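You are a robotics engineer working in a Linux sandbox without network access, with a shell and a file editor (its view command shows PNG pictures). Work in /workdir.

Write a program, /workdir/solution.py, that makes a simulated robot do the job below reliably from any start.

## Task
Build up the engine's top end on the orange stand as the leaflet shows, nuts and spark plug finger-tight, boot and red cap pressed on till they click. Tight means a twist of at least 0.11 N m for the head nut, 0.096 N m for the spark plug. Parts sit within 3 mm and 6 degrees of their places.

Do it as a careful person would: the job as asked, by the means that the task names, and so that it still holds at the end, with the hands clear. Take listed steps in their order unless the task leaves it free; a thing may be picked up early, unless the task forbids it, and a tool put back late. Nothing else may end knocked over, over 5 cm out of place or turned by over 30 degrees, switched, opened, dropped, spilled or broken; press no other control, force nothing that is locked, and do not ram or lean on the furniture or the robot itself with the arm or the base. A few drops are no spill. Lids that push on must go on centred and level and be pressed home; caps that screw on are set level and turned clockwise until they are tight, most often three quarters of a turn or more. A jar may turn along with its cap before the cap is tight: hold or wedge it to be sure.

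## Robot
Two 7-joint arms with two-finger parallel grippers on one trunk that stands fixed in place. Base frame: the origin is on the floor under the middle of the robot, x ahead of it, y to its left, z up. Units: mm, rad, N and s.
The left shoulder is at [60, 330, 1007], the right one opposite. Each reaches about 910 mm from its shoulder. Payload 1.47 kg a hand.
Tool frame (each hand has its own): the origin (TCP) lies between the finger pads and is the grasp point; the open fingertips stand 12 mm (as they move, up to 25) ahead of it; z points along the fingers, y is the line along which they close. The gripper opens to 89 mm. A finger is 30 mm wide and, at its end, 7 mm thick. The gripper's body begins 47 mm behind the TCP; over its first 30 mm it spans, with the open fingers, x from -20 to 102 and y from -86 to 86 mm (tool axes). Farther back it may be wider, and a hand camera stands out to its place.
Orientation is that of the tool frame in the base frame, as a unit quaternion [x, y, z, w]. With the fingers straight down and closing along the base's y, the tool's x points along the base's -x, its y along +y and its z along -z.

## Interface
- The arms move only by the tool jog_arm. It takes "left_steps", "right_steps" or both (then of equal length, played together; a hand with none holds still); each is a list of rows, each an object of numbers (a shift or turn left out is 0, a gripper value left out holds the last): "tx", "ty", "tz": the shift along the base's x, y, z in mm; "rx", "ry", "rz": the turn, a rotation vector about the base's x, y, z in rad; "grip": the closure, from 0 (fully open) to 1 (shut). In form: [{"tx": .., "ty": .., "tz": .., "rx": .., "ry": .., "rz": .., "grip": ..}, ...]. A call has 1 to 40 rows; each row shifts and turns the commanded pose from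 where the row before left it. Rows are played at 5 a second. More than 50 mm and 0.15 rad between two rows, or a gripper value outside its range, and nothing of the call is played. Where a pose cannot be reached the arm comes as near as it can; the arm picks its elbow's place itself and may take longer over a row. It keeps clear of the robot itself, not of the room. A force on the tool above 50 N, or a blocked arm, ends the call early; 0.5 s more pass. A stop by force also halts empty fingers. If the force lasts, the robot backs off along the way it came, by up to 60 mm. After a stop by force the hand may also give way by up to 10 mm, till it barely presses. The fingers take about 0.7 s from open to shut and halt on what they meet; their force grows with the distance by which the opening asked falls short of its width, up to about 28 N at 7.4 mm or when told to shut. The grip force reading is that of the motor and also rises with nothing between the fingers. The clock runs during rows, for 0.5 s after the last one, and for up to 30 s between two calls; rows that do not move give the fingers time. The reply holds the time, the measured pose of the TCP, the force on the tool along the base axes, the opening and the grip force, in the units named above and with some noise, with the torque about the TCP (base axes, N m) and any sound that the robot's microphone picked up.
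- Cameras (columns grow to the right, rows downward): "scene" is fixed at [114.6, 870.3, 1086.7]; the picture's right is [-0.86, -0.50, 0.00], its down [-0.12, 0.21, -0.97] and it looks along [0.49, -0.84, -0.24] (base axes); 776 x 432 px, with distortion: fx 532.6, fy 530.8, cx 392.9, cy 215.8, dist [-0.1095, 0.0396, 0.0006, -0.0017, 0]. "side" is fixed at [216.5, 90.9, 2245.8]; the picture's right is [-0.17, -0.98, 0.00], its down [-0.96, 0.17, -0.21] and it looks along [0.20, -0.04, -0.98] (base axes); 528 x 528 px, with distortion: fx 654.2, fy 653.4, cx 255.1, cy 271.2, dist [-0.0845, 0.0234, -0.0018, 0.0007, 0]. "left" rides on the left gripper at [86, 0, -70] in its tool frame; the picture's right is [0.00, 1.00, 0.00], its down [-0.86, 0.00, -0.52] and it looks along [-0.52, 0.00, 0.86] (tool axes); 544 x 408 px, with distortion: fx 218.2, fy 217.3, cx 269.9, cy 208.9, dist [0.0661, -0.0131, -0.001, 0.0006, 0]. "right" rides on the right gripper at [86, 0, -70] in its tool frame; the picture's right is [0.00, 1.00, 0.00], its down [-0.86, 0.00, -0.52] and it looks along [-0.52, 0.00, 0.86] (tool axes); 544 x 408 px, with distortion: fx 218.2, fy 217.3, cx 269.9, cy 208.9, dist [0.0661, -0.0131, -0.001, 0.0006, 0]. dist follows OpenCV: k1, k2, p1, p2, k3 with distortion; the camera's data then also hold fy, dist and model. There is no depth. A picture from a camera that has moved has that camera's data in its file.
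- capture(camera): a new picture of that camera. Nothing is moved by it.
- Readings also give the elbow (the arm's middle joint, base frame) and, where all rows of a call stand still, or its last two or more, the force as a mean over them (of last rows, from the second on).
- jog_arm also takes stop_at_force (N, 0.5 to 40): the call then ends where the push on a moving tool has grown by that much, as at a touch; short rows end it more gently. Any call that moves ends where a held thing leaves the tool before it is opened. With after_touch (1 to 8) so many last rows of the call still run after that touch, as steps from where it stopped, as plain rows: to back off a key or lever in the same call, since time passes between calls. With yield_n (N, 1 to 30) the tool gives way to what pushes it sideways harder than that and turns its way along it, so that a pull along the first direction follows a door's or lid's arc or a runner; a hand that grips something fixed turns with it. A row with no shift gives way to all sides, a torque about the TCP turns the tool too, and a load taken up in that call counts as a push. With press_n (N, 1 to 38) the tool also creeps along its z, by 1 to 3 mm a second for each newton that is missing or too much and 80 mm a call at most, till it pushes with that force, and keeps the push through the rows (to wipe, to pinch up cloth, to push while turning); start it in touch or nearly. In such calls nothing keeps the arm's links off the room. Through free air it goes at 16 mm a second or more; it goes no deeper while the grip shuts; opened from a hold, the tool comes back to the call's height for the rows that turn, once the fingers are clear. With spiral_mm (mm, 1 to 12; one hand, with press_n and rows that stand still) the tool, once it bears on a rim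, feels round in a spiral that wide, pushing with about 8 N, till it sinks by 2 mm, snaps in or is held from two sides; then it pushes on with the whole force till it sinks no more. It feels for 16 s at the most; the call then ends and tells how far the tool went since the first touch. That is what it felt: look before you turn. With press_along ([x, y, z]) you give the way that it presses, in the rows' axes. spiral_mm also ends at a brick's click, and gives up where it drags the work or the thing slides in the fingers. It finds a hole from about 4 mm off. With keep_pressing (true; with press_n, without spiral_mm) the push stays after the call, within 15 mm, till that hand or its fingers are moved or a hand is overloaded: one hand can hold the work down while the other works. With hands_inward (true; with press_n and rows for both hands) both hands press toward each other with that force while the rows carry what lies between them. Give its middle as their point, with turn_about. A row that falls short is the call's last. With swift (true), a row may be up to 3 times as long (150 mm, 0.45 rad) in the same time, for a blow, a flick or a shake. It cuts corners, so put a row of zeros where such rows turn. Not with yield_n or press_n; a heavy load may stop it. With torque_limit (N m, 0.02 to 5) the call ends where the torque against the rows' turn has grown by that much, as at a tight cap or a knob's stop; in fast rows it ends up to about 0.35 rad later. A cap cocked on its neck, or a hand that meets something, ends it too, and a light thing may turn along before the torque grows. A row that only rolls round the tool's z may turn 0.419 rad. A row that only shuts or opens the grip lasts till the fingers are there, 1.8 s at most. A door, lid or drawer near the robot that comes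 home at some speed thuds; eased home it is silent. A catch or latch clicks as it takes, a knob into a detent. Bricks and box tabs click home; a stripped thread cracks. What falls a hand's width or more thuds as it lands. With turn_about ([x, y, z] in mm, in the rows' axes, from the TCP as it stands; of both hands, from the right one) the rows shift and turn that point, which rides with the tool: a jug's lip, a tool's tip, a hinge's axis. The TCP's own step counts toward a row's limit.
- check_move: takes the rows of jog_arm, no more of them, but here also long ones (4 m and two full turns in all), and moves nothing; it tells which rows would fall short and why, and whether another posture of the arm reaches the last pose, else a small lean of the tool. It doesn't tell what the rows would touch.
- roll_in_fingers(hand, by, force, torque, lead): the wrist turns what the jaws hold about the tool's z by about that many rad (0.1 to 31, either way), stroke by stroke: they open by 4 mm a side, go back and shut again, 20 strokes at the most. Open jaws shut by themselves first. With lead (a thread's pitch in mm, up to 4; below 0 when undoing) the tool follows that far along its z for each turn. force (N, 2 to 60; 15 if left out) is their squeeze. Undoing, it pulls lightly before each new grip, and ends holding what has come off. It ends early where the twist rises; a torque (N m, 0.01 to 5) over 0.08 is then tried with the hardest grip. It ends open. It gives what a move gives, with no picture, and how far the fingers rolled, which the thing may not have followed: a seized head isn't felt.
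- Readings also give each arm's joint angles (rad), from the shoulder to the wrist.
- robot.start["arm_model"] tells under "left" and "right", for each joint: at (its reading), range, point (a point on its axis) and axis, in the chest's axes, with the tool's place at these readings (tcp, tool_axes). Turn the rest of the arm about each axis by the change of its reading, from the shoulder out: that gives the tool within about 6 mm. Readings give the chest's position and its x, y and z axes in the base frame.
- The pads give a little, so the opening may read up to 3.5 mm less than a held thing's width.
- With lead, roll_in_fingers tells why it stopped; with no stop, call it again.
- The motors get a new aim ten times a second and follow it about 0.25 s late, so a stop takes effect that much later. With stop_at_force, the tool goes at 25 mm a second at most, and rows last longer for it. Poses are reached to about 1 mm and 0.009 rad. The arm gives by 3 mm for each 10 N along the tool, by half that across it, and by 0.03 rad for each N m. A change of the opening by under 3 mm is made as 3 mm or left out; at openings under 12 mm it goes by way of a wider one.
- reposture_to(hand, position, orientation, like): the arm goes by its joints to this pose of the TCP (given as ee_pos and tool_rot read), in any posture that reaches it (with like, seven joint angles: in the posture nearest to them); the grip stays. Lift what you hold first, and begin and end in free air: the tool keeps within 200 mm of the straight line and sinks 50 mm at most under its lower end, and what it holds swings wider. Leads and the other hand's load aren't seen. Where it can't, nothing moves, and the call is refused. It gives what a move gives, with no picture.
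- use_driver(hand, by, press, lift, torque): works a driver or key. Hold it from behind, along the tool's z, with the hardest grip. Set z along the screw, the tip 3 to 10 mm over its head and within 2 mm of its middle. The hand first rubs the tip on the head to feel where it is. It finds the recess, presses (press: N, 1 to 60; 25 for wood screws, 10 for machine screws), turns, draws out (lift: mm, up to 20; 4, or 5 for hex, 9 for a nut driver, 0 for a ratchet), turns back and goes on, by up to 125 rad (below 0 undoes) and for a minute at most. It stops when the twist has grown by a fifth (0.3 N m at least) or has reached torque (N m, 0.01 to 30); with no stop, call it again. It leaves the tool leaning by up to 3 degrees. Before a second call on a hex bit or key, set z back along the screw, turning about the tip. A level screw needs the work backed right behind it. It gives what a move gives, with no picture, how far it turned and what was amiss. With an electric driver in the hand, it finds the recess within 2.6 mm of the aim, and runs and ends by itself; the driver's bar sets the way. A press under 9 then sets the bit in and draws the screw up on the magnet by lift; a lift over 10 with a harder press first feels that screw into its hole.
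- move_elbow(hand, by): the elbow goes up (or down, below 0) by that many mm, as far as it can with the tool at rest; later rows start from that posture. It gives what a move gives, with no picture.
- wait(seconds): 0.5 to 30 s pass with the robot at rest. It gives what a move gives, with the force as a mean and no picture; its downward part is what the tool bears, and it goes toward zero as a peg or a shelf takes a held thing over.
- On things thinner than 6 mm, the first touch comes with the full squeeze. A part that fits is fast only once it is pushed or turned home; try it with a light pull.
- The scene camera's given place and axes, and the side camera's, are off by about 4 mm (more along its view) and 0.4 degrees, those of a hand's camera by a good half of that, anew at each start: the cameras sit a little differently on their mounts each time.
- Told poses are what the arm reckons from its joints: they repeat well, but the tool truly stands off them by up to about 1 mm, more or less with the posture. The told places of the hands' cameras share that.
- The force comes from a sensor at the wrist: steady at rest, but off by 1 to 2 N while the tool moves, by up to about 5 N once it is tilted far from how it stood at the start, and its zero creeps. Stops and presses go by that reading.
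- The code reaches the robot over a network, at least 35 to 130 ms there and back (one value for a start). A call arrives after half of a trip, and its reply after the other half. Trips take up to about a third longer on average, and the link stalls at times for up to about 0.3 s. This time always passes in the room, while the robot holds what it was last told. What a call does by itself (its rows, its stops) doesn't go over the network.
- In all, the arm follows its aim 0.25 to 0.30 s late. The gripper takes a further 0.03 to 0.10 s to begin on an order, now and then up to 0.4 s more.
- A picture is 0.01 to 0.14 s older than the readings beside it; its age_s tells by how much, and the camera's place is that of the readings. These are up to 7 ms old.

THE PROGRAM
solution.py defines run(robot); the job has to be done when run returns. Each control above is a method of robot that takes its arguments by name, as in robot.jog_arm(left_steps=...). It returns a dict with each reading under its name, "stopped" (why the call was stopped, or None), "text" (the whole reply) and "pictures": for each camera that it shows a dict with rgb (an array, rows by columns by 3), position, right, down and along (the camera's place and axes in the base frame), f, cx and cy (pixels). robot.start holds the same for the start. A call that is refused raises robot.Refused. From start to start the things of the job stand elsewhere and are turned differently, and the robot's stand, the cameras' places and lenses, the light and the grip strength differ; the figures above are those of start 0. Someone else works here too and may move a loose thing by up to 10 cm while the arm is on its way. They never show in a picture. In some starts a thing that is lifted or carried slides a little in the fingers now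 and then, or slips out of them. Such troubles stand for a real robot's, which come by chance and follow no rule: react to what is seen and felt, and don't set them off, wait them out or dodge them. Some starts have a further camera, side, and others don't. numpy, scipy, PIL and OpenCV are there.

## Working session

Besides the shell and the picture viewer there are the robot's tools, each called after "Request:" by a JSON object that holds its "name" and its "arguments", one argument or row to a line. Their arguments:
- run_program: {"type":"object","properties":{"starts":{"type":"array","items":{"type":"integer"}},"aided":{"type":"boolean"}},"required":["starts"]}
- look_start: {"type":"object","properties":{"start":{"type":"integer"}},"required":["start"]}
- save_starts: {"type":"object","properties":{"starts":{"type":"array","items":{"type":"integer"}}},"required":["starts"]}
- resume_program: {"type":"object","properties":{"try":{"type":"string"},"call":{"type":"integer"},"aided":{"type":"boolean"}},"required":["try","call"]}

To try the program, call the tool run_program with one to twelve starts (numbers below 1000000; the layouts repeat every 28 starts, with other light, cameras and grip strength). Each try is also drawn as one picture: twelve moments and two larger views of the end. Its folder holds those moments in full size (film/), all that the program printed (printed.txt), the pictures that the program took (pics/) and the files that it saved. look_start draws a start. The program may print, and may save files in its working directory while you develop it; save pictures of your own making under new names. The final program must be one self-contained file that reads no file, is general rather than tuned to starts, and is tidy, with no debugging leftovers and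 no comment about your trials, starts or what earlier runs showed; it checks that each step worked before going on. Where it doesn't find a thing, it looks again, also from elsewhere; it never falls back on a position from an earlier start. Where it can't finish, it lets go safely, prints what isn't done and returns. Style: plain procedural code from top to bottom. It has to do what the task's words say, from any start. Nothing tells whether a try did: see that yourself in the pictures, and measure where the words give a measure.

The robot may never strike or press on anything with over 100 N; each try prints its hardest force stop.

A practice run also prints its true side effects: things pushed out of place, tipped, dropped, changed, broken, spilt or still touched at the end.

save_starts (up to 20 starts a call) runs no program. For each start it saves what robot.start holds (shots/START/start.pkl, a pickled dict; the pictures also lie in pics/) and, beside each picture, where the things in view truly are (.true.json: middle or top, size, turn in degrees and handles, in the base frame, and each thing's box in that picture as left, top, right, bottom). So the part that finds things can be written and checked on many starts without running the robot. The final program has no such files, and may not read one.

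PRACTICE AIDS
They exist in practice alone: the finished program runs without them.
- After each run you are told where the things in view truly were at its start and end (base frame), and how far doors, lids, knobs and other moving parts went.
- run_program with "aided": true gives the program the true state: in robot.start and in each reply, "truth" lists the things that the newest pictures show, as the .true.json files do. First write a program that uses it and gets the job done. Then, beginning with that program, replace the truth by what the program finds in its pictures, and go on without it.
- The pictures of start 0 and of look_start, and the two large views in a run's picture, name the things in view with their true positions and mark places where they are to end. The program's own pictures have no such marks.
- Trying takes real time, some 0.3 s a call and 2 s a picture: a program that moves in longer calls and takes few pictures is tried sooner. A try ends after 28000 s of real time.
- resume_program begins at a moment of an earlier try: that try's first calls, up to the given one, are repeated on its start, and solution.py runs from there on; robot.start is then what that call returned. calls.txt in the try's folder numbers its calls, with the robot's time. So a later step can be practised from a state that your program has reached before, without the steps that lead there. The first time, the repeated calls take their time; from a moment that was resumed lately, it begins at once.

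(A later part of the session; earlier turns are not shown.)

Request:
{"name": "resume_program", "arguments": {
  "try": "027_start122",
  "call": 334,
  "aided": true
}}

```text
start 122: the program ran to its end; ended at 521 s after 27 calls; force stops 0; side effects: none; picture: runs/030_start122/film.png
truly, at the start (base frame, mm): crankcase middle [673.0, 133.0, 823.0], turned 98.0 degrees; base gasket middle [741.0, 446.0, 755.0], turned 58.0 degrees; cylinder barrel middle [762.0, 316.0, 779.0], turned -90.0 degrees; hollow dowel middle [533.0, 288.0, 748.0], turned -161.0 degrees; hollow dowel middle [692.0, 532.0, 757.0], turned 67.0 degrees; hollow dowel middle [647.0, 525.0, 757.0], turned 16.0 degrees; hollow dowel middle [592.0, 248.0, 757.0], turned 19.0 degrees; head gasket middle [714.0, -226.0, 756.0], turned 11.0 degrees; cylinder head middle [748.0, -66.0, 762.0], turned 101.0 degrees; copper washer middle [653.0, -44.0, 758.0], turned -89.0 degrees; copper washer middle [654.0, -104.0, 758.0], turned -89.0 degrees; copper washer middle [655.0, -164.0, 758.0], turned -89.0 degrees; copper washer middle [656.0, -224.0, 758.0], turned -89.0 degrees; head nut middle [809.0, 98.0, 746.0], turned -105.0 degrees; head nut middle [563.0, -81.0, 755.0], turned -55.0 degrees; head nut middle [559.0, -164.0, 755.0], turned -119.0 degrees
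truly, at the end (base frame, mm): crankcase middle [673.0, 133.0, 823.0], turned 98.0 degrees; base gasket middle [658.0, 131.0, 817.0], turned 98.0 degrees; cylinder barrel middle [658.0, 136.0, 847.0], turned 98.0 degrees; hollow dowel middle [686.0, 167.0, 877.0], turned -153.0 degrees; hollow dowel middle [631.0, 95.0, 816.0], turned -22.0 degrees; head gasket middle [659.0, 130.0, 878.0], turned 8.0 degrees; cylinder head middle [659.0, 131.0, 892.0], turned 98.0 degrees; copper washer middle [686.0, 167.0, 894.0], turned -76.0 degrees; copper washer middle [695.0, 104.0, 894.0], turned 95.0 degrees; copper washer middle [631.0, 95.0, 894.0], turned -11.0 degrees; copper washer middle [622.0, 158.0, 894.0], turned -179.0 degrees; head nut middle [809.0, 98.0, 746.0], turned -105.0 degrees; head nut middle [563.0, -81.0, 755.0], turned -55.0 degrees; head nut middle [559.0, -164.0, 755.0], turned -119.0 degrees; head nut middle [817.0, -170.0, 755.0], turned -175.0 degrees; spark plug middle [684.0, 299.0, 757.0], turned 58.0 degrees
```

```bash
cd /workdir/runs; cut -c1-150 028_start123/log.txt; echo; grep -v "None" 029_start119/log.txt | sed -E 's/ J \[[^]]*\]//' | awk '/search/{print;S=1;next} /plan washer/{S=0} !S' | cut -c1-140 | head -120
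```

```text
 look 1 ['check_seat']
 engine 0.54 0.82 [662.2  92.9 741.1] az-97.1 tilt0.0 raw [662.2  92.9 741.2] az-97.1 tilt0.1
 seen base gasket ['0.69/0.71', '0.66/0.74'] [-0.6  0.   3.5] az-1.4 tilt1.3 T[663.  93. 825.] y171 t0
 RUB_HOME
  .258 l j5 [662.3  93.  934.8] ln0 tw14 F [-0.1, -0.1, 0.1] Mz 0.0 op 76.1 J [-0.4  1.3  0.4] 
  .264 l j26 [662.6  93.6 842.4] ln0 tw15 F [-0.7, 0.7, 0.9] Mz 0.03 op 76.1 J [-0.4  1.1  0.5] stopped in row 26 (left hand): FORCE
  .265 l j3 [662.6  93.5 842.5] ln0 tw15 F [-0.9, 0.5, 0.8] Mz 0.04 op 76.1 J [-0.4  1.1  0.5] stopped in row 3 (left hand): FORCE
  .267 l j10 [662.5  92.5 840.4] ln0 tw16 F [-4.2, 1.8, 5.1] Mz -0.12 op 76.3 J [-0.4  1.1  0.5] 
  .284 l j3 [660.   93.1 834. ] ln0 tw16 F [0.4, 0.3, 5.1] Mz 0.0 op 76.3 J [-0.4  1.1  0.5] the left tool went since the first touch: [-2.2, 0.6, -6.
  .286 l j6 [662.2  94.1 931.1] ln0 tw14 F [0.4, -0.2, -0.2] Mz 0.01 op 76.1 J [-0.4  1.3  0.4] 
 .290 l j14 [661.7  93.4 944.1] ln0 tw-60 F [0.2, -0.4, 0.0] Mz 0.0 op 76.1 J [-0.5  1.4 -0.8] 
 look 2 ['check_seat']
 engine 0.70 0.79 [662.6  91.9 741.1] az-96.7 tilt0.0 raw [662.7  91.7 740.4] az-96.7 tilt0.1
 seen base gasket ['0.77/0.64', '0.49/0.67'] [ 0.4  0.7 -0.6] az-0.2 tilt0.9 T[663.  92. 817.] y174 t0

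 STEP 12 washer t 535.8 real 683
  MAKE_ROOM
   SET_ASIDE
    plan washer right c4.6 [ 610.4 -176.4  775.3] op31 w17
    plan washer left c6.7 [567.7 -53.3 775.3] op31 w17
    .541 l j15 [ 390.4  400.8 1026.7] ln0 tw-12 F [-0.3, -1.0, -0.1] Mz 0.0 op 23.9 
    .544 r j13 [ 610.2 -176.4  834.5] ln0 tw-70 F [0.8, -0.2, 0.2] Mz 0.0 op 30.8 
     look 1 ['look_again']
    again washer 0.83 [ 611.6 -176.4  751.3] az5.2 tilt0.0 d [ 1.2 -0.  -0. ] T[ 610. -176.  750.] y-86 t0
    plan washer right c4.5 [ 611.6 -176.4  775.3] op31 w17
    .545 r j1 [ 611.4 -176.9  834.8] ln0 tw-70 F [0.9, 0.0, 0.1] Mz 0.0 op 30.8 
    .548 r j9 [ 611.3 -176.4  799.3] ln0 tw-70 F [0.9, -0.4, -0.3] Mz 0.0 op 30.8 
     look 2 ['look_again']
    again washer 0.82 [ 611.6 -176.4  751.3] az7.2 tilt0.0 d [ 0.  0. -0.] T[ 610. -176.  750.] y-86 t0
    plan washer right c4.4 [ 611.6 -176.4  775.3] op31 w17
    .549 r j1 [ 612.4 -176.8  797.7] ln0 tw-69 F [0.9, -0.1, -0.3] Mz 0.0 op 30.8 
    .550 r j1 [ 611.3 -176.7  797.5] ln0 tw-68 F [0.8, -0.1, -0.2] Mz -0.01 op 30.8 
    .552 r j7 [ 611.  -176.7  774.7] ln0 tw-68 F [0.4, 0.1, -0.5] Mz 0.0 op 30.8 stopped in row 7 (right hand): FORCE
    .554 r j3 [ 612.6 -175.4  775.2] ln0 tw-68 F [1.9, 0.7, 4.0] Mz -0.02 op 16.4 
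    .556 r j4 [ 610.6 -176.4  817.8] ln0 tw-68 F [0.9, 0.2, -0.2] Mz 0.0 op 16.4 
    LAY_DOWN
     .560 r j15 [569.8 -61.2 800.8] ln0 tw2 F [0.3, 0.2, -0.3] Mz 0.0 op 16.4 
     .560 r j1 [570.9 -62.9 794.6] ln0 tw2 F [0.9, 0.0, -0.3] Mz 0.0 op 16.4 
     .561 r j1 [569.8 -61.7 794.7] ln0 tw2 F [0.6, 0.1, -0.3] Mz 0.01 op 16.4 
     .563 r j6 [569.5 -61.4 774.8] ln0 tw2 F [0.6, -0.1, 0.6] Mz -0.01 op 16.4 stopped in row 6 (right hand): FORCE
     .565 r j6 [568.9 -61.6 813.4] ln0 tw2 F [0.1, -0.5, -0.6] Mz -0.01 op 23.7 
  plan washer left c6.7 [561.  -62.  775.3] op31 w17
  .570 r j14 [ 390.4 -399.9 1027.6] ln0 tw12 F [0.9, -0.2, -0.5] Mz -0.01 op 23.7 
  .574 l j16 [560.3 -61.5 834.6] ln0 tw38 F [-0.3, -1.0, 0.0] Mz 0.0 op 30.8 
   look 3 ['look_again']
  again washer 0.87 [569.1 -61.  751.3] az-0.1 tilt0.0 d [-0.9  1.  -0. ] T[569. -61. 750.] y-4 t0
  plan washer left c6.7 [560.1 -61.  775.3] op31 w17
  .575 l j1 [560.6 -60.9 834.6] ln0 tw38 F [-0.3, -1.0, -0.4] Mz 0.0 op 30.8 
  .577 l j9 [560.5 -61.4 799.5] ln0 tw38 F [-0.1, -0.7, 0.1] Mz 0.0 op 30.8 
   look 4 ['look_again']
  again washer 0.82 [569.  -61.6 751.3] az4.6 tilt0.0 d [-0.  -0.6 -0. ] T[569. -61. 750.] y-4 t0
  plan washer left c6.7 [560.  -62.3 775.3] op31 w17
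  .579 l j2 [560.6 -61.3 797.2] ln0 tw43 F [-0.1, -0.6, 0.1] Mz 0.0 op 30.8 
  .579 l j1 [559.4 -63.  797.6] ln0 tw43 F [-0.1, -0.8, 0.0] Mz 0.0 op 30.8 
  .580 l j1 [560.5 -62.7 797.4] ln0 tw42 F [-0.4, -0.9, 0.0] Mz 0.01 op 30.8 
  .581 l j1 [559.4 -61.5 797.4] ln0 tw43 F [-0.3, -0.8, -0.1] Mz 0.0 op 30.8 
  .584 l j7 [559.8 -61.6 774.1] ln0 tw43 F [-0.5, -0.4, 0.5] Mz 0.0 op 30.8 stopped in row 7 (left hand): FORCE
  .585 l j3 [560.7 -61.6 774.5] ln0 tw43 F [-0.6, 1.5, 5.2] Mz 0.0 op 16.4 
  .586 l j4 [559.5 -62.  790.9] ln0 tw43 F [-0.1, -0.6, 0.2] Mz 0.0 op 9.9 stopped in row 3 (left hand): the held thing left the tool
## the washer slipped out of the fingers; trying again
  search {'washer': 1}
  plan washer left c6.7 [576.5 -58.3 775.3] op31 w17
  .633 r j14 [ 390.  -399.9 1026.9] ln0 tw12 F [1.1, -0.2, -0.1] Mz -0.01 op 88.8 
  .637 l j16 [577.2 -58.  834.3] ln0 tw37 F [-0.2, -0.8, 0.4] Mz 0.01 op 30.4 
   look 16 ['look_again']
  again washer 0.81 [568.4 -58.6 751.3] az0.4 tilt0.0 d [ 0.9 -0.3 -0. ] T[568. -58. 750.] y-7 t0
  plan washer left c6.7 [577.4 -58.6 775.3] op31 w17
  .638 l j1 [577.4 -59.3 834.3] ln0 tw37 F [-0.3, -0.7, 0.5] Mz 0.0 op 30.4 
  .640 l j9 [577.4 -58.5 798.8] ln0 tw37 F [-0.1, -0.9, 0.1] Mz 0.01 op 30.4 
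   look 17 ['look_again']
  again washer 0.78 [568.9 -58.7 751.3] az3.4 tilt0.0 d [ 0.5 -0.1  0. ] T[568. -58. 750.] y-7 t0
  plan washer left c6.7 [577.9 -58.2 775.3] op31 w17
  .642 l j1 [578.  -58.8 798.7] ln0 tw40 F [0.0, -0.8, 0.3] Mz 0.01 op 30.4 
  .642 l j1 [578.2 -57.7 797.2] ln0 tw40 F [-0.2, -0.9, 0.1] Mz 0.01 op 30.4 
  .643 l j1 [577.4 -58.3 796.7] ln0 tw40 F [-0.3, -0.7, 0.2] Mz 0.01 op 30.4 
  .644 l j1 [578.  -58.  797.7] ln0 tw41 F [0.3, -0.9, 0.1] Mz 0.0 op 30.4 
  .646 l j7 [578.4 -57.9 774.1] ln0 tw40 F [-0.6, -0.4, 1.0] Mz 0.01 op 30.4 stopped in row 7 (left hand): FORCE
  .648 l j3 [579.  -58.1 774.5] ln0 tw40 F [-0.3, 0.1, 5.1] Mz 0.01 op 16.4 
  .649 l j4 [578.2 -57.8 790.4] ln0 tw41 F [-0.2, -0.6, 0.0] Mz 0.01 op 10.8 stopped in row 3 (left hand): the held thing left the tool
## the washer slipped out of the fingers; trying again
  search {'washer': 1}
  search {'washer': 1}
  search {}
  plan washer left c6.7 [559.5 -57.1 775.3] op31 w17
  .785 r j14 [ 390.8 -400.7 1027.4] ln0 tw12 F [0.4, -0.7, -0.4] Mz 0.0 op 88.8 
  .789 l j16 [558.5 -56.6 834. ] ln0 tw38 F [-0.1, -0.5, 0.1] Mz 0.0 op 30.8 
   look 51 ['look_again']
  again washer 0.86 [568.  -57.6 751.4] az-7.2 tilt0.0 d [-0.5 -0.5  0. ] T[568. -57. 750.] y-8 t0
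  plan washer left c6.7 [559.  -56.4 775.3] op31 w17
  .791 l j2 [559.9 -56.6 834.2] ln0 tw31 F [-0.1, -0.7, 0.1] Mz 0.01 op 30.8 
  .793 l j9 [559.7 -56.5 799.7] ln0 tw31 F [-0.1, -0.6, 0.2] Mz 0.01 op 30.8 
   look 52 ['look_again']
  again washer 0.80 [568.2 -57.5 751.3] az-4.5 tilt0.0 d [ 0.3  0.  -0. ] T[568. -57. 750.] y-8 t0
  plan washer left c6.7 [559.2 -56.8 775.3] op31 w17
  .794 l j1 [559.5 -57.2 797.1] ln0 tw33 F [0.0, -0.7, 0.2] Mz 0.01 op 30.8 
  .797 l j7 [559.  -56.8 774.2] ln0 tw33 F [-0.2, -0.2, 0.9] Mz 0.02 op 30.8 stopped in row 7 (left hand): FORCE
  .798 l j3 [561.  -56.2 776.3] ln0 tw33 F [-1.0, 2.1, 7.6] Mz 0.03 op 12.5 
  .800 l j5 [559.4 -57.5 811.8] ln0 tw33 F [0.2, -0.6, 0.0] Mz 0.01 op 31.2 
## the fingers didn't get hold of the washer; trying again
  search {}
  plan washer left c4.7 [576.2 -46.4 776.5] op31 w17
  .838 r j11 [ 390.6 -400.8 1026.6] ln0 tw12 F [0.8, -0.3, -0.7] Mz -0.01 op 88.8 
  .842 l j16 [576.3 -46.3 836.8] ln0 tw92 F [-0.1, -0.8, -0.1] Mz 0.0 op 30.4 
   look 63 ['look_again']
  again washer 0.83 [567.7 -56.  751.3] az2.2 tilt0.0 d [-1.7  0.4 -3.1] T[568. -56. 750.] y-8 t0
  plan washer left c6.7 [573.8 -49.3 775.3] op31 w17
  .843 l j2 [573.3 -49.7 836.9] ln0 tw84 F [-0.1, -0.3, -0.1] Mz 0.0 op 30.4 
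  .846 l j10 [573.6 -49.2 798.9] ln0 tw84 F [-0.4, -1.0, 0.0] Mz 0.01 op 30.4 
   look 64 ['look_again']
  again washer 0.78 [567.9 -55.8 751.3] az3.7 tilt0.0 d [ 0.2  0.1 -0. ] T[568. -56. 750.] y-8 t0
  plan washer left c6.7 [573.8 -49.1 775.3] op31 w17
  .847 l j1 [574.  -49.  798.1] ln0 tw85 F [-0.2, -0.7, -0.2] Mz 0.01 op 30.4 
  .849 l j7 [574.8 -49.1 774.1] ln0 tw85 F [0.0, -0.8, 0.8] Mz 0.01 op 30.4 stopped in row 7 (left hand): FORCE
  .851 l j3 [574.9 -49.6 776.3] ln0 tw85 F [-1.2, 0.2, 8.0] Mz -0.01 op 11.6 
  .853 l j5 [574.2 -48.5 811.8] ln0 tw85 F [-0.4, -0.5, -0.1] Mz 0.01 op 30.4 
## the fingers didn't get hold of the washer; trying again
  plan washer left c6.7 [561.9 -62.6 775.3] op31 w17
  .856 l j5 [561.5 -62.7 834.9] ln0 tw87 F [-0.4, -0.8, 0.2] Mz 0.01 op 30.4 
   look 65 ['look_again']
  again washer 0.83 [567.  -55.7 751.3] az5.2 tilt0.0 d [-0.9  0.2 -0. ] T[567. -55. 750.] y-9 t0
  plan washer left c6.7 [561.2 -62.6 775.3] op31 w17
  .857 l j1 [561.8 -63.  835. ] ln0 tw88 F [0.0, -0.5, 0.1] Mz 0.01 op 30.4 
  .859 l j9 [561.6 -62.8 798.5] ln0 tw88 F [0.0, -0.8, 0.2] Mz 0.0 op 30.4 
   look 66 ['look_again']
  again washer 0.80 [566.9 -55.4 751.3] az1.2 tilt0.0 d [-0.1  0.3 -0. ] T[567. -55. 750.] y-9 t0
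  plan washer left c6.7 [560.7 -61.9 775.3] op31 w17
  .860 l j1 [560.8 -61.6 798.2] ln1 tw84 F [-0.2, -0.5, 0.0] Mz 0.0 op 30.4 
  .863 l j7 [560.6 -61.9 774.3] ln0 tw84 F [-0.5, -0.5, 1.0] Mz 0.02 op 30.8 stopped in row 7 (left hand): FORCE
  .864 l j3 [562.  -62.5 776.4] ln1 tw84 F [-0.7, -0.2, 7.3] Mz 0.01 op 12.0 
  .867 l j5 [561.2 -62.  811.7] ln0 tw84 F [0.0, -0.4, -0.1] Mz 0.01 op 31.2 
## the fingers didn't get hold of the washer; trying again
  plan washer left c6.7 [560.7 -61.9 775.3] op31 w17
  .869 l j5 [560.4 -61.9 835.1] ln0 tw84 F [-0.2, -0.6, 0.2] Mz 0.01 op 31.2 
   look 67 ['look_again']
  again washer 0.82 [566.4 -54.6 751.3] az4.8 tilt0.0 d [-0.5  0.8  0. ] T[567. -54. 750.] y-8 t0
```

```bash
cd /workdir; wc -l src/*; cat src/a_geometry.py src/b_vision.py
```

```text
   114 src/a_geometry.py
   218 src/b_vision.py
   149 src/c_models.py
   289 src/d_find.py
   123 src/e_space.py
   382 src/f_plan.py
   158 src/g_motion.py
   274 src/h_look.py
   487 src/i_steps.py
  2194 total
"""Builds the engine's top end on its stand, in the leaflet's order.

Every thing is a small model of convex solids with a pose (a 4 x 4 matrix). The
hand cameras find the poses by laying the models' edges onto the pictures. A
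height map of all that was found tells which grasps and ways are free.
Units: mm, N and s; angles in degrees unless they come from or go to the robot.
"""
import contextlib
import functools
import itertools

import cv2
import numpy as np
from scipy.ndimage import maximum_filter1d
from scipy.optimize import linprog
from scipy.spatial import ConvexHull
from scipy.spatial.transform import Rotation, Slerp

HANDS = ("left", "right")
UP = np.array([0.0, 0.0, 1.0])
LEVEL = np.array([1.0, 1.0, 0.0])
DOWN = np.diag([1.0, -1.0, -1.0])  # the tool with its fingers down and its camera toward +x
OPEN = 89.0
GIVE = 0.5  # how far the hand draws back after a touch


class Failed(Exception):
    """A step can't be finished."""


class Missed(Exception):
    """One try at a step went wrong; it can be tried again."""


# ---------------------------------------------------------------- geometry

def unit(vector):
    return vector / (np.linalg.norm(vector, axis=-1, keepdims=True) + 1e-12)


def turn(axis, degrees):
    return Rotation.from_euler(axis, degrees, degrees=True).as_matrix()


def frame(place=(0, 0, 0), rotation=np.eye(3)):
    pose = np.eye(4)
    pose[:3, :3], pose[:3, 3] = rotation, place
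    return pose


def shifted(pose, by):
    return frame(pose[:3, 3] + by, pose[:3, :3])


def apart(rotations, other):
    """The angles between rotations."""
    return np.degrees(np.arccos(np.clip(((rotations * other).sum((-1, -2)) - 1) / 2, -1, 1)))


def carry(pose, points):
    """Takes points from the pose's own axes to those in which the pose is given."""
    return np.asarray(points, float) @ pose[:3, :3].T + pose[:3, 3]


def bearing(vector):
    return np.degrees(np.arctan2(vector[..., 1], vector[..., 0]))


def wrapped(degrees):
    return (degrees + 180) % 360 - 180


def heading(degrees):
    return np.array([np.cos(np.radians(degrees)), np.sin(np.radians(degrees)), 0.0])


def circle(radius, z, x=0.0, y=0.0, sides=24):
    angle = np.arange(sides) * 2 * np.pi / sides
    return np.c_[x + radius * np.cos(angle), y + radius * np.sin(angle), np.full(sides, z)]


def oblong(x0, x1, y0, y1, z, corner=0.0):
    """A level rectangle with rounded corners, anticlockwise."""
    centres = [(x1 - corner, y1 - corner), (x0 + corner, y1 - corner),
               (x0 + corner, y0 + corner), (x1 - corner, y0 + corner)]
    steps = (0, 30, 60, 90) if corner else (0,)
    return np.array([np.r_[centre, z] + corner * heading(90 * i + step)
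                     for i, centre in enumerate(centres) for step in steps])


def solid(*outlines):
    """The convex body round the given outlines: its corners and its bounding planes."""
    corners = np.vstack(outlines)
    return {"corners": corners, "planes": np.unique(ConvexHull(corners).equations.round(3), axis=0)}


def post(radius, z0, z1, x=0.0, y=0.0, sides=24):
    return solid(circle(radius, z0, x, y, sides), circle(radius, z1, x, y, sides))


def block(x0, x1, y0, y1, z0, z1, corner=0.0):
    return solid(oblong(x0, x1, y0, y1, z0, corner), oblong(x0, x1, y0, y1, z1, corner))


def rim(points, shade, depth=0.0, hole=False):
    """A level edge to look for. The shade lies inside it, or round it if it is a hole's."""
    points = points[::-1] if hole else points
    return {"from": points, "to": np.roll(points, -1, axis=0), "shade": shade, "depth": depth}


def outline(body, shade):
    """The silhouette of a solid, as an edge to look for."""
    return {"body": body, "shade": shade}

# ---------------------------------------------------------------- pictures

WOOD, BENCH = np.array([0.16, 0.25]), np.array([-0.23, -0.14])  # log(R/G), log(G/B) against grey


def ramp(values, low, high):
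    return np.clip((values - low) / (high - low), 0, 1)


def log_colours(rgb):
    """Log brightness, log(R/G) and log(G/B) of each pixel."""
    logs = np.log(cv2.GaussianBlur(rgb.astype(np.float32), (0, 0), 0.6) + 8)
    return np.dstack([logs.mean(2), logs[..., 0] - logs[..., 1], logs[..., 1] - logs[..., 2]])


def colour_cast(rgb):
    """A camera's brightness and cast, from the bench top in one of its pictures."""
    colours = log_colours(rgb)[:240].reshape(-1, 3)
    bench = colours[colours[:, 1] + colours[:, 2] < np.percentile(colours[:, 1] + colours[:, 2], 5) + 0.12]
    return np.median(bench, axis=0) - np.r_[-0.18, BENCH]


def shades(rgb, cast):
    """Maps of how much each pixel looks like each kind of surface, in hundredths."""
    light, red, yellow = np.moveaxis(log_colours(rgb) - cast, 2, 0)
    off_wood = np.hypot(red - WOOD[0], yellow - WOOD[1])
    off_bench = np.hypot(red - BENCH[0], yellow - BENCH[1])
    maps = {
        "warm": ramp(red, 0.2, 0.5),
        "red": np.minimum(ramp(red - yellow, 0.3, 0.6), ramp(-yellow, -0.3, -0.15)),
        "copper": np.minimum(ramp(red, 0.22, 0.42), ramp(yellow, 0.15, 0.3)),
        "green": np.minimum(ramp(-red, 0, 0.5), ramp(yellow, -0.05, 0.25)),
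        "brass": np.minimum(ramp(yellow, 0.3, 0.62), ramp(yellow - red, 0.15, 0.4)),
        "grey": 1 - ramp(np.abs(red + yellow), 0.05, 0.35),
        "black": 1 - ramp(np.exp(light), 0.25, 0.7),
        "yellow": 1.5 * ramp(yellow, -0.3, 0.7),
        "log light": light + 1.5,
        "light": ramp(np.exp(light), 0.2, 1.2),
        "wood": 1 - ramp(off_wood, 0.08, 0.2),
        "bench": 1 - ramp(off_bench, 0.08, 0.2),
        "any": cv2.GaussianBlur(rgb.astype(np.float32), (0, 0), 0.6) / 100,
    }
    maps["bright grey"] = np.minimum(maps["grey"], 1 - maps["black"])
    maps["white"] = np.minimum(maps["grey"], ramp(light, -0.3, 0.1))
    return {name: np.clip(100 * values + 0.5, 0, 255).astype(np.uint8) for name, values in maps.items()}


def told_eye(picture):
    axes = np.array([picture["right"], picture["down"], picture["along"]], float).T
    return frame(picture["position"], Rotation.from_matrix(axes).as_matrix())


def make_view(picture, eye, cast, own=()):
    """A picture with its camera's pose and the robot's own parts that stand in it."""
    return {"eye": eye, "focal": np.array([picture["f"], picture["fy"]]),
            "centre": np.array([picture["cx"], picture["cy"]]), "dist": picture["dist"],
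            "size": picture["rgb"].shape[1::-1], "shades": shades(picture["rgb"], cast),
            "gain": 150 / np.exp(cast[0]), "own": list(own)}


def pixels(view, points):
    local = (points - view["eye"][:3, 3]) @ view["eye"][:3, :3]
    x, y = np.moveaxis(local[..., :2] / np.maximum(local[..., 2:], 1), -1, 0)
    k1, k2, p1, p2, k3 = view["dist"]
    r2 = np.minimum(x * x + y * y, 3)
    gain = 1 + r2 * (k1 + r2 * (k2 + r2 * k3))
    bent = np.stack([x * gain + 2 * p1 * x * y + p2 * (r2 + 2 * x * x),
                     y * gain + 2 * p2 * x * y + p1 * (r2 + 2 * y * y)], axis=-1)
    return bent * view["focal"] + view["centre"]


def in_picture(view, spots, margin=3):
    width, height = view["size"]
    return ((spots > margin) & (spots < [width - margin, height - 30 - margin])).all(-1)


def sample(hundredths, spots):
    x, y = np.moveaxis(np.clip(spots, -9, 4000).astype(np.float32), -1, 0)
    return cv2.remap(hundredths, x, y, cv2.INTER_LINEAR, borderMode=cv2.BORDER_REPLICATE) / np.float32(100)


def hidden(view, points, things):
    """Which points lie behind a solid of these things, as the camera sees them."""
    eye = view["eye"][:3, 3]
    rays = points - eye
    rays = rays - 3 * unit(rays)
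    behind = np.zeros(len(points), bool)
    for thing in things:
        pose = thing["pose"]
        start, ways = (eye - pose[:3, 3]) @ pose[:3, :3], rays @ pose[:3, :3]
        for body in thing["model"]["solids"]:
            gaps = body["planes"][:, :3] @ start + body["planes"][:, 3]
            rates = ways @ body["planes"][:, :3].T + 1e-9
            reach = -gaps / rates
            enters = np.where(rates < 0, reach, 0).max(1)
            behind |= np.maximum(enters, 0) < np.where(rates > 0, reach, 1).min(1, initial=1)
    return behind


def edge_points(view, model, pose, others):
    """Points on the model's edges that the view shows, with their direction and shade."""
    eye = carry(np.linalg.inv(pose), view["eye"][:3, 3])
    points, ways, names = [], [], []
    for edge in model["edges"]:
        if "body" in edge:
            corners = edge["body"]["corners"]
            spots = pixels(view, carry(pose, corners)).astype(np.float32)
            start = corners[cv2.convexHull(spots, clockwise=True, returnPoints=False).ravel()]
            end = np.roll(start, -1, axis=0)
        else:
            start, end = edge["from"], edge["to"]
            wall_shows = (np.cross(end - start, UP) * (eye - start)).sum(1) > 0
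            drop = np.outer(wall_shows, UP) * edge["depth"]
            start, end = start - drop, end - drop
        lengths = np.linalg.norm(pixels(view, carry(pose, end)) - pixels(view, carry(pose, start)), axis=1)
        lengths = np.minimum(lengths, 600) + 1e-6
        count = int(np.clip(lengths.sum() / 2.5, 8, 70))
        along = (np.arange(count) + 0.5) / count * lengths.sum()
        index = np.searchsorted(np.cumsum(lengths), along)
        share = 1 - (np.cumsum(lengths)[index] - along) / lengths[index]
        points.append(start[index] + share[:, None] * (end - start)[index])
        ways.append(unit(end - start)[index])
        names += [edge["shade"]] * count
    points, ways, names = np.vstack(points), np.vstack(ways), np.array(names)
    placed = carry(pose, points)
    shown = in_picture(view, pixels(view, placed))
    blockers = [{"model": model, "pose": pose}] + view["own"] + list(others)
    shown[shown] = ~hidden(view, placed[shown], blockers)
    return points[shown], ways[shown], names[shown], len(points)


def edge_offsets(view, spots, normals, names, span):
    """How far outward from each spot the picture's edge lies (px), and how clear it is."""
    steps = np.arange(-span - 1.5, span + 1.6, 0.5)
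    lines = spots[:, None] + steps[:, None] * normals[:, None]
    falls = np.zeros((len(spots), len(steps) - 4))
    colours = view["gain"] * sample(view["shades"]["any"], lines)
    contrast = np.abs(colours[:, :-4] - colours[:, 4:]).max(2)
    for name in set(names):
        chosen = names == name
        falls[chosen] = contrast[chosen] * (1.0 if name == "any" else 0.5 if name in ("warm", "yellow") else 0.0)
        if name != "any":
            values = sample(view["shades"][name], lines[chosen])
            falls[chosen] += values[:, :-4] - values[:, 4:]
    steps, rows = steps[2:-2], np.arange(len(spots))
    best = 1 + (falls * np.exp(-0.5 * (steps / span) ** 2))[:, 1:-1].argmax(1)
    before, at, after = (falls[rows, best + i] for i in (-1, 0, 1))
    between = np.clip((before - after) / np.minimum(2 * (before - 2 * at + after), -1e-6), -1, 1)
    return steps[best] + 0.5 * between, ramp(at, 0.03, 0.25)


def likeness(model, pose, views, others, shifts=np.zeros((1, 3))):
    """How well the model's marked surfaces have their shades, from 0 to 1, for each shift of its pose."""
    values = [np.full((len(shifts), 3), 0.7 if model["marks"] else 1.0)]
    for mark, view in itertools.product(model["marks"], views):
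        points, normals = carry(pose, mark["points"]), mark["normals"] @ pose[:3, :3].T
        shown = (normals * unit(view["eye"][:3, 3] - points)).sum(1) > 0.25
        shown &= in_picture(view, pixels(view, points)) & (normals[:, 2] > 0.7 if mark["upper"] else True)
        points = points[shown]
        points = points[~hidden(view, points, [{"model": model, "pose": pose}] + view["own"] + list(others))]
        if len(points):
            values.append(sample(view["shades"][mark["shade"]], pixels(view, points + shifts[:, None])))
    return np.hstack(values).mean(1)


def fit(model, guess, views, spread, others=(), spans=(6, 4, 3, 2, 2)):
    """Moves a model from the guessed pose onto its edges in the views.

    spread says how far off the guess may be: mm along and degrees about the base's axes.
    Returns the pose, the share of its edges that was found, and the share that was in sight.
    """
    firmness = 1 / np.r_[spread[:3], np.radians(spread[3:]), 0.4] ** 2
    middle = carry(guess, model["middle"])
    change, pose, score, in_sight = np.zeros(7), guess, 0.0, 0.0
    for round_, span in enumerate(spans):
        if round_ % 2 == 0:
            edges = [edge_points(view, model, pose, others) for view in views]
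            in_sight = max(len(points) / total for points, _, _, total in edges)
        matrix, pull, found = np.diag(firmness), -firmness * change, []
        for view, (points, ways, names, _) in zip(views, edges):
            if len(points) < 6:
                continue
            placed = carry(pose, points)
            spots = pixels(view, placed)
            slopes = np.stack([pixels(view, placed + axis) - spots for axis in np.eye(3)], axis=-1)
            tangents = unit(np.einsum("nij,nj->ni", slopes, ways @ pose[:3, :3].T))
            normals = np.c_[-tangents[:, 1], tangents[:, 0]]
            offsets, clear = edge_offsets(view, spots, normals, names, span)
            offsets -= change[6]
            shift = np.einsum("ni,nij->nj", normals, slopes)
            rows = np.c_[shift, np.cross(placed - middle - change[:3], shift), np.ones(len(spots))]
            weights = clear / (1 + (offsets / (0.35 * span)) ** 2) ** 2 * 4 / span
            matrix += rows.T @ (rows * weights[:, None])
            pull += rows.T @ (offsets * weights)
            found.append(clear * np.exp(-0.5 * (offsets / 0.8) ** 2))
        if not found:
            return guess, 0.0, 0.0
        change += np.linalg.solve(matrix, pull)
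        rotation = Rotation.from_rotvec(change[3:6]).as_matrix() @ guess[:3, :3]
        pose = frame(middle + change[:3] - rotation @ model["middle"], rotation)
        score = float(np.concatenate(found).mean())
    return pose, score * (0.3 + 0.7 * likeness(model, pose, views, others)[0]), in_sight


def true_mount(pictures, told, opening):
    """Where a hand camera truly sits in its tool's frame, from the open fingers in its pictures."""
    lines = np.array([[(14.9, -53.0, -8), (14.9, -53.0, -24)], [(14.9, -52.1, 9), (14.9, -52.1, -2)],
                      [(14.9, -48, 10.7), (14.9, -50.5, 10.7)], [(-10, -44.4, 10.6), (10, -44.4, 10.6)],
                      [(-14.4, -44.4, -21), (-14.4, -44.4, 7)]]) + [0, 44.4 - opening / 2, 0]
    lines = np.vstack([lines, lines[:, ::-1] * [1, -1, 1]])
    fingers = {"solids": [], "marks": [], "middle": told[:3, 3],
               "edges": [{"from": line[:1], "to": line[1:], "shade": "finger", "depth": 0} for line in lines]}
    blurred = np.mean([picture["rgb"] for picture in pictures], axis=0)
    view = make_view(dict(pictures[0], rgb=blurred), told, np.array([5.0, 0, 0]))
    view["shades"]["finger"] = 255 - view["shades"]["any"].mean(2)
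    pose, score, _ = fit(fingers, np.eye(4), [view], [3, 3, 3, 0.06, 0.06, 0.1], spans=(14, 10, 6, 3, 2, 2))
    return np.linalg.inv(pose) @ told if score > 0.5 else told
```

```bash
cd /workdir; cat src/c_models.py src/e_space.py
```

```text
# ---------------------------------------------------------------- models
# A part's own frame: the origin is the middle of its underside as it is fitted, z is up.

STUDS = [(32, -32), (-32, 32), (32, 32), (-32, -32)]  # the first two take the dowels
BOARD = 9.0         # heights over the bench
PLATE = 12.0
DECK = 76.0
STUD_TOP = 167.0
NECK_TOP = 75.0
NECK = (0, -73)
GASKET = 1.4        # thicknesses
BARREL = 60.0
HEAD_PLATE = 14.0
HEAD = 25.5


def model(solids, edges=(), marks=()):
    corners = np.vstack([body["corners"] for body in solids])
    middle = np.array([0, 0, (corners[:, 2].min() + corners[:, 2].max()) / 2])
    return {"solids": solids, "edges": list(edges), "marks": list(marks), "middle": middle, "corners": corners}


def face_mark(points, shade, side=1):
    """Points of a level face that show a shade to a camera which sees that face."""
    return {"points": points, "normals": np.tile(UP * side, (len(points), 1)), "shade": shade, "upper": False}


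def side_mark(radius, heights, shade):
    """Points round a shiny cylinder; only those on its upper side show the shade."""
    points = np.vstack([circle(radius, z, sides=12) for z in heights])
    return {"points": points, "normals": unit(points * [1, 1, 0]), "shade": shade, "upper": True}


def sideways(radius, x0, x1, z):
    """A cylinder along x."""
    return solid(*[circle(radius, x, sides=16)[:, [2, 0, 1]] + [0, 0, z] for x in (x0, x1)])


def engine_model():
    studs = [solid(circle(3.8, DECK, x, y, 12), circle(3.8, STUD_TOP - 4.5, x, y, 12), circle(3, STUD_TOP, x, y, 12))
             for x, y in STUDS]
    solids = [block(-75, 75, -92, 62, 0, PLATE), block(-43, 43, -43, 43, PLATE, DECK, 8), post(23.5, DECK, 117),
              block(-24, 24, -92, -42, PLATE, 63), post(13, 63, NECK_TOP, *NECK),
              sideways(30, -54, 54, 42), sideways(6, -68, 68, 42)] + studs
    return model(solids, [rim(oblong(-43, 43, -43, 43, DECK, 8), "any")] + [outline(stud, "any") for stud in studs])


def gasket_model(shade):
    holes = [circle(26.5, GASKET)] + [circle(6.5, GASKET, x, y) for x, y in STUDS]
    return model([block(-43, 43, -43, 43, 0, GASKET, 10)],
                 [rim(oblong(-43, 43, -43, 43, GASKET, 10), shade, GASKET)]
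                 + [rim(hole, shade, GASKET, hole=True) for hole in holes])


def barrel_model():
    port = sideways(13, 40, 58, 30)
    port_top = np.array([[x, y, 30 + np.sqrt(169 - y * y)] for x in (52, 54, 56) for y in (-8, -4, 0, 4, 8)])
    holes = [circle(23.75, BARREL)] + [circle(radius, BARREL, *stud)
                                       for radius, stud in zip((6.2, 6.2, 4.5, 4.5), STUDS)]
    edges = [rim(oblong(-43.2, 43.2, -43.2, 43.2, BARREL, 10), "light")]
    return model([block(-43, 43, -43, 43, 0, BARREL, 10), block(-46, 46, -46, 46, 8, 53, 12), port],
                 edges + [rim(hole, "light", hole=True) for hole in holes], [face_mark(port_top, "grey")])


def head_model():
    plate = block(-47.7, 47.7, -47.7, 47.7, 0, HEAD_PLATE, 15)
    fins = [(x, 46.5, HEAD) for x in (-19, -9.5, 0, 9.5, 19)] + [(x, 17, HEAD - 2) for x in (-38, -28.3, 28.3, 38)]
    solids = [plate, post(13, HEAD_PLATE, HEAD)] + [block(x - 1.2, x + 1.2, -y, y, HEAD_PLATE, z) for x, y, z in fins]
    holes = [circle(5.2, HEAD)] + [circle(4.5, HEAD_PLATE, x, y) for x, y in STUDS]
    edges = [outline(plate, "any")] + [rim(hole, "light", hole=True) for hole in holes]
    edges += [rim(oblong(x - 1.2, x + 1.2, -y, y, z), "light") for x, y, z in fins if abs(x) > 15]
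    return model(solids, edges, [face_mark(circle(9, HEAD), "grey")])


def round_model(profile, shade):
    """A convex turned part, from the radius, height and number of sides at each step of its profile."""
    body = solid(*[circle(radius, z, sides=sides) for radius, z, sides in profile])
    return model([body], [outline(body, shade)])


def dowel_model():
    body = post(5.8, 0, 16)
    marks = [side_mark(5.8, (4, 8, 12), "bright grey")]
    for z, side in ((0, -1), (16, 1)):
        marks += [face_mark(circle(5.3, z, sides=12), "bright grey", side),
                  face_mark(circle(1.5, z, sides=12), "black", side)]
    return model([body], [outline(body, "any"), rim(circle(4, 16), "light", hole=True), rim(circle(4, 0), "light")],
                 marks)


def washer_model():
    return model([post(8.5, 0, 2)], [rim(circle(8.5, 2), "warm", 2), rim(circle(4.5, 2), "warm", hole=True)])


def plug_model():
    thread, ceramic, terminal = post(5, 0, 12), post(5.3, 28, 51), post(1.9, 51, 59.5)
    return model([thread, post(6.5, 12, 17.5), post(9.2, 17.5, 28, sides=6), ceramic, terminal],
                 [outline(body, "any") for body in (thread, ceramic, terminal)],
                 [side_mark(5.3, (33, 40, 47), "bright grey"), side_mark(5, (3, 8), "grey")])


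def board_model(side, holders):
    """A parts board with two rails toward one side and its white holders (x, y, radius, height)."""
    rails = [block(x - 3, x + 3, 76 * side - 39, 76 * side + 39, BOARD, BOARD + 8) for x in (41, 109)]
    posts = [post(radius, BOARD, BOARD + height, x, y, 12) for x, y, radius, height in holders]
    tops = np.array([[x, y, BOARD + height] for x, y, radius, height in holders if radius < 4])
    return model([block(-150, 150, -150, 150, 0, BOARD)] + rails + posts,
                 [rim(oblong(-150, 150, -150, 150, BOARD), "wood", BOARD)] + [outline(body, "grey") for body in posts],
                 [face_mark(tops, "white")])


BOARDS = [board_model(1, [(-45, y, 3.3, 5) for y in (80, 20, -40, -100)] + [(-108, -90, 9.5, 13)]),
          board_model(-1, [(x, y, radius, height) for y in (100, 40, -20, -80)
                           for x, radius, height in ((-100, 3.3, 5), (-35, 6.5, 8), (-35, 3.3, 12))])]

MODELS = {
    "engine": engine_model(),
    "barrel": barrel_model(),
    "head": head_model(),
    "base gasket": gasket_model("green"),
    "head gasket": gasket_model("warm"),
    "cap": round_model([(15.4, 0, 24), (15.4, 13.5, 24)], "warm"),
    "boot": round_model([(9.75, 0, 24), (9.75, 37, 24), (5.5, 44, 24)], "black"),
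    "nut": round_model([(7.5, 0, 6), (7.5, 23, 6), (5, 26, 12), (2.5, 27.5, 12)], "yellow"),
    "plug": plug_model(),
    "washer": washer_model(),
    "dowel": dowel_model(),
}


def fingertip(opening):
    """How far ahead of the TCP the fingertips stand."""
    return 12 + 55 * (np.sqrt(1 - ((opening / 2 - 8.98) / 55) ** 2) - 0.7644)


def finger_solids(opening, closed=None):
    """Both fingers at an opening, or the room they sweep as they close from there."""
    closed = closed or opening
    inner, half, tip = closed / 2, opening / 2, fingertip(closed)
    solids = [block(-15, 15, inner, half + 7.2, tip - 40, tip),
              block(-15, 15, inner, half + 13, tip - 40, tip - 9),
              solid(oblong(-15, 15, half, half + 20, tip - 38), oblong(-15, 15, 15, half + 40, tip - 60),
                    oblong(-15, 15, 15, half + 40, tip - 78))]
    return solids + [solid(body["corners"] * [1, -1, 1]) for body in solids]


HAND_SOLIDS = [block(-20, 20, -50, 50, -83, -47), block(-30, 30, -50, 50, -140, -86), post(46, -300, -135, sides=12),
               block(-56, -28, -25, 25, -127, -86), block(66, 106, -20, 20, -92, -50),
               solid(oblong(70, 95, -8, 8, -80), oblong(25, 45, -8, 8, -130))]

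# ---------------------------------------------------------------- free space and reach

MARGINS = {"bare": 0, "tight": 1, "easy": 3, "wide": 7}  # by how much things are widened in the height maps
CLEARANCE = 1.2  # under the fingertips


def surface(solids, spacing):
    """Points all over these solids, their corners and edges first."""
    corners, edges, faces = [body["corners"] for body in solids], [], []
    for triangle in np.vstack([points[ConvexHull(points).simplices] for points in corners]):
        count = int(np.ptp(triangle, axis=0).max() / spacing) + 1
        weights = np.array([(i, j, count - i - j) for i in range(count + 1) for j in range(count + 1 - i)]) / count
        edges.append(weights[weights.min(1) == 0] @ triangle)
        faces.append(weights[weights.min(1) > 0] @ triangle)
    points = np.vstack(corners + edges + faces)
    return points[np.unique(np.floor(points / spacing), axis=0, return_index=True)[1]].astype(np.float32)


@functools.lru_cache(None)
def hand_points(opening, closed, spacing=9):
    """Points on the fingertips, and on the rest of the hand, in the tool's frame."""
    solids = finger_solids(opening, closed)
    return surface(solids[:2] + solids[3:5], 3), surface(solids[2::3] + HAND_SOLIDS, spacing)


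def everything(world, but=None):
    things = world["boards"] + world["clutter"] + world["parts"] + [world["engine"]]
    return [item for item in things if item and item is not but]


def free_space(world, things):
    """Height maps of these things on the bench, 1 mm a cell."""
    low = world["low"]
    heights = np.full((world["high"] - low).astype(int), world["bench"], np.float32)
    for item in things:
        for body in item["model"]["solids"]:
            corners = carry(item["pose"], body["corners"])
            mask = np.zeros(heights.shape, np.uint8)
            hull = cv2.convexHull(np.rint(corners[:, :2] - low)[:, ::-1].astype(np.int32))
            y, x, width, height = cv2.boundingRect(cv2.fillConvexPoly(mask, hull, 1))
            cells = np.argwhere(mask[x:x + height, y:y + width]) + [x, y]
            planes = body["planes"] @ np.linalg.inv(item["pose"])
            planes = planes[planes[:, 2] > 0.15]
            tops = -(((cells + low) @ planes[:, :2].T + planes[:, 3]) / planes[:, 2])
            heights[tuple(cells.T)] = np.maximum(heights[tuple(cells.T)], tops.min(1, initial=corners[:, 2].max()))
    space = {name: cv2.dilate(heights, cv2.getStructuringElement(cv2.MORPH_ELLIPSE, (2 * by + 1, 2 * by + 1)))
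             for name, by in MARGINS.items()}
    return dict(space, low=low)


def gaps(space, margin, poses, points):
    """For each pose, the least height of the points over a height map."""
    heights, result = space[margin], []
    for start in range(0, len(poses), 50):
        some = poses[start:start + 50].astype(np.float32)
        x, y, z = np.moveaxis(some[:, :3, :3] @ points.T + some[:, :3, 3:], 1, 0)
        rows = np.clip(x + float(0.5 - space["low"][0]), 0, heights.shape[0] - 1).astype(np.int32)
        columns = np.clip(y + float(0.5 - space["low"][1]), 0, heights.shape[1] - 1).astype(np.int32)
        result.append((z - heights.ravel()[rows * heights.shape[1] + columns]).min(1))
    return np.concatenate(result)


def headroom(space, poses, opening, closed, slack=0):
    """How far the hand could sink from each pose: at most, and with room to spare round the fingers."""
    tips, rest = hand_points(opening, closed, 5 if slack else 9)
    body = gaps(space, "easy" if slack else "wide", poses, rest) - 3
    return [np.minimum(gaps(space, margin, poses, tips) - CLEARANCE, body) for margin in ("tight", "easy")]


def spare_reach(shoulder, poses):
    """How much farther the arm could stretch at these poses of its tool."""
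    arm = poses[..., :3, 3] - 247 * poses[..., :3, 2] - shoulder
    along = (arm * poses[..., :3, 2]).sum(-1)
    across = np.sqrt(np.maximum((arm * arm).sum(-1) - along ** 2, 0))
    return 649 - np.hypot(across - 76, along)


def twist(shoulder, poses):
    """How far the tool is rolled from having its camera on the side away from the shoulder."""
    x, z = poses[..., :3, 0], poses[..., :3, 2]
    level = x + x[..., 2:] / (1.001 - z[..., 2:]) * (z - UP)
    return wrapped(bearing(level) - bearing(poses[..., :3, 3] - shoulder))


def strain(shoulder, poses, rise, slack):
    """A cost for how awkward these poses, and the same ones raised, are for the arm; infinite if it can't."""
    raised = poses.copy()
    raised[..., 2, 3] += rise
    spare = np.minimum(spare_reach(shoulder, poses), spare_reach(shoulder, raised))
    rolled = np.abs(twist(shoulder, poses))
    aside = np.linalg.norm(np.cross(poses[..., :3, 2], unit((poses[..., :3, 3] - shoulder) * LEVEL)) * UP, axis=-1)
    cost = np.maximum(25 - spare, 0) / 25 + np.maximum(rolled - 110, 0) / 30 + np.maximum(300 - 649 + spare, 0) / 50
    return np.where((spare > 6 - 3 * slack) & (rolled < 158 + 3 * slack), cost + aside ** 2, np.inf)


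def swing(pose):
    """The rotation vector by which the tool leans from straight down."""
    return unit(np.cross(-UP, pose[:3, 2])) * np.arccos(np.clip(-pose[2, 2], -1, 1))


def route(space, shoulder, start, goal, points, pull):
    """Poses from over the start to over the goal that keep the points clear of the bench's things.

    The way bends toward the shoulder by pull, and the tool never rolls through the wrist's dead side.
    """
    ends = np.array([start, goal])
    swings, twists = np.array([swing(start), swing(goal)]), twist(shoulder, ends)
    turning = np.degrees(np.linalg.norm(swings[1] - swings[0])) + abs(twists[1] - twists[0])
    share = np.linspace(0, 1, int(max(np.linalg.norm(goal[:3, 3] - start[:3, 3]) / 12, turning / 2.5, pull / 5)) + 2)
    weights = np.c_[1 - share, share]
    places = weights @ ends[:, :3, 3]
    places += pull * np.sin(np.pi * share)[:, None] * unit((shoulder - places) * LEVEL)
    rolls = turn("z", (weights @ twists + bearing(places - shoulder))[:, None])
    poses = np.array([frame(place, Rotation.from_rotvec(lean).as_matrix() @ roll @ DOWN)
                      for place, lean, roll in zip(places, weights @ swings, rolls)])
    length = np.linalg.norm((goal - start)[:2, 3]) + 2 * turning + pull
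    for _ in range(2):
        clear = poses[:, 2, 3] - gaps(space, "wide", poses, points) + min(4 + length / 5, 25)
        poses[:, 2, 3] = np.maximum(poses[:, 2, 3], maximum_filter1d(clear, 9))
        inward = unit((shoulder - poses[:, :3, 3]) * LEVEL)
        poses[:, :3, 3] += inward * np.maximum(4 - spare_reach(shoulder, poses), 0)[:, None]
    return poses
```

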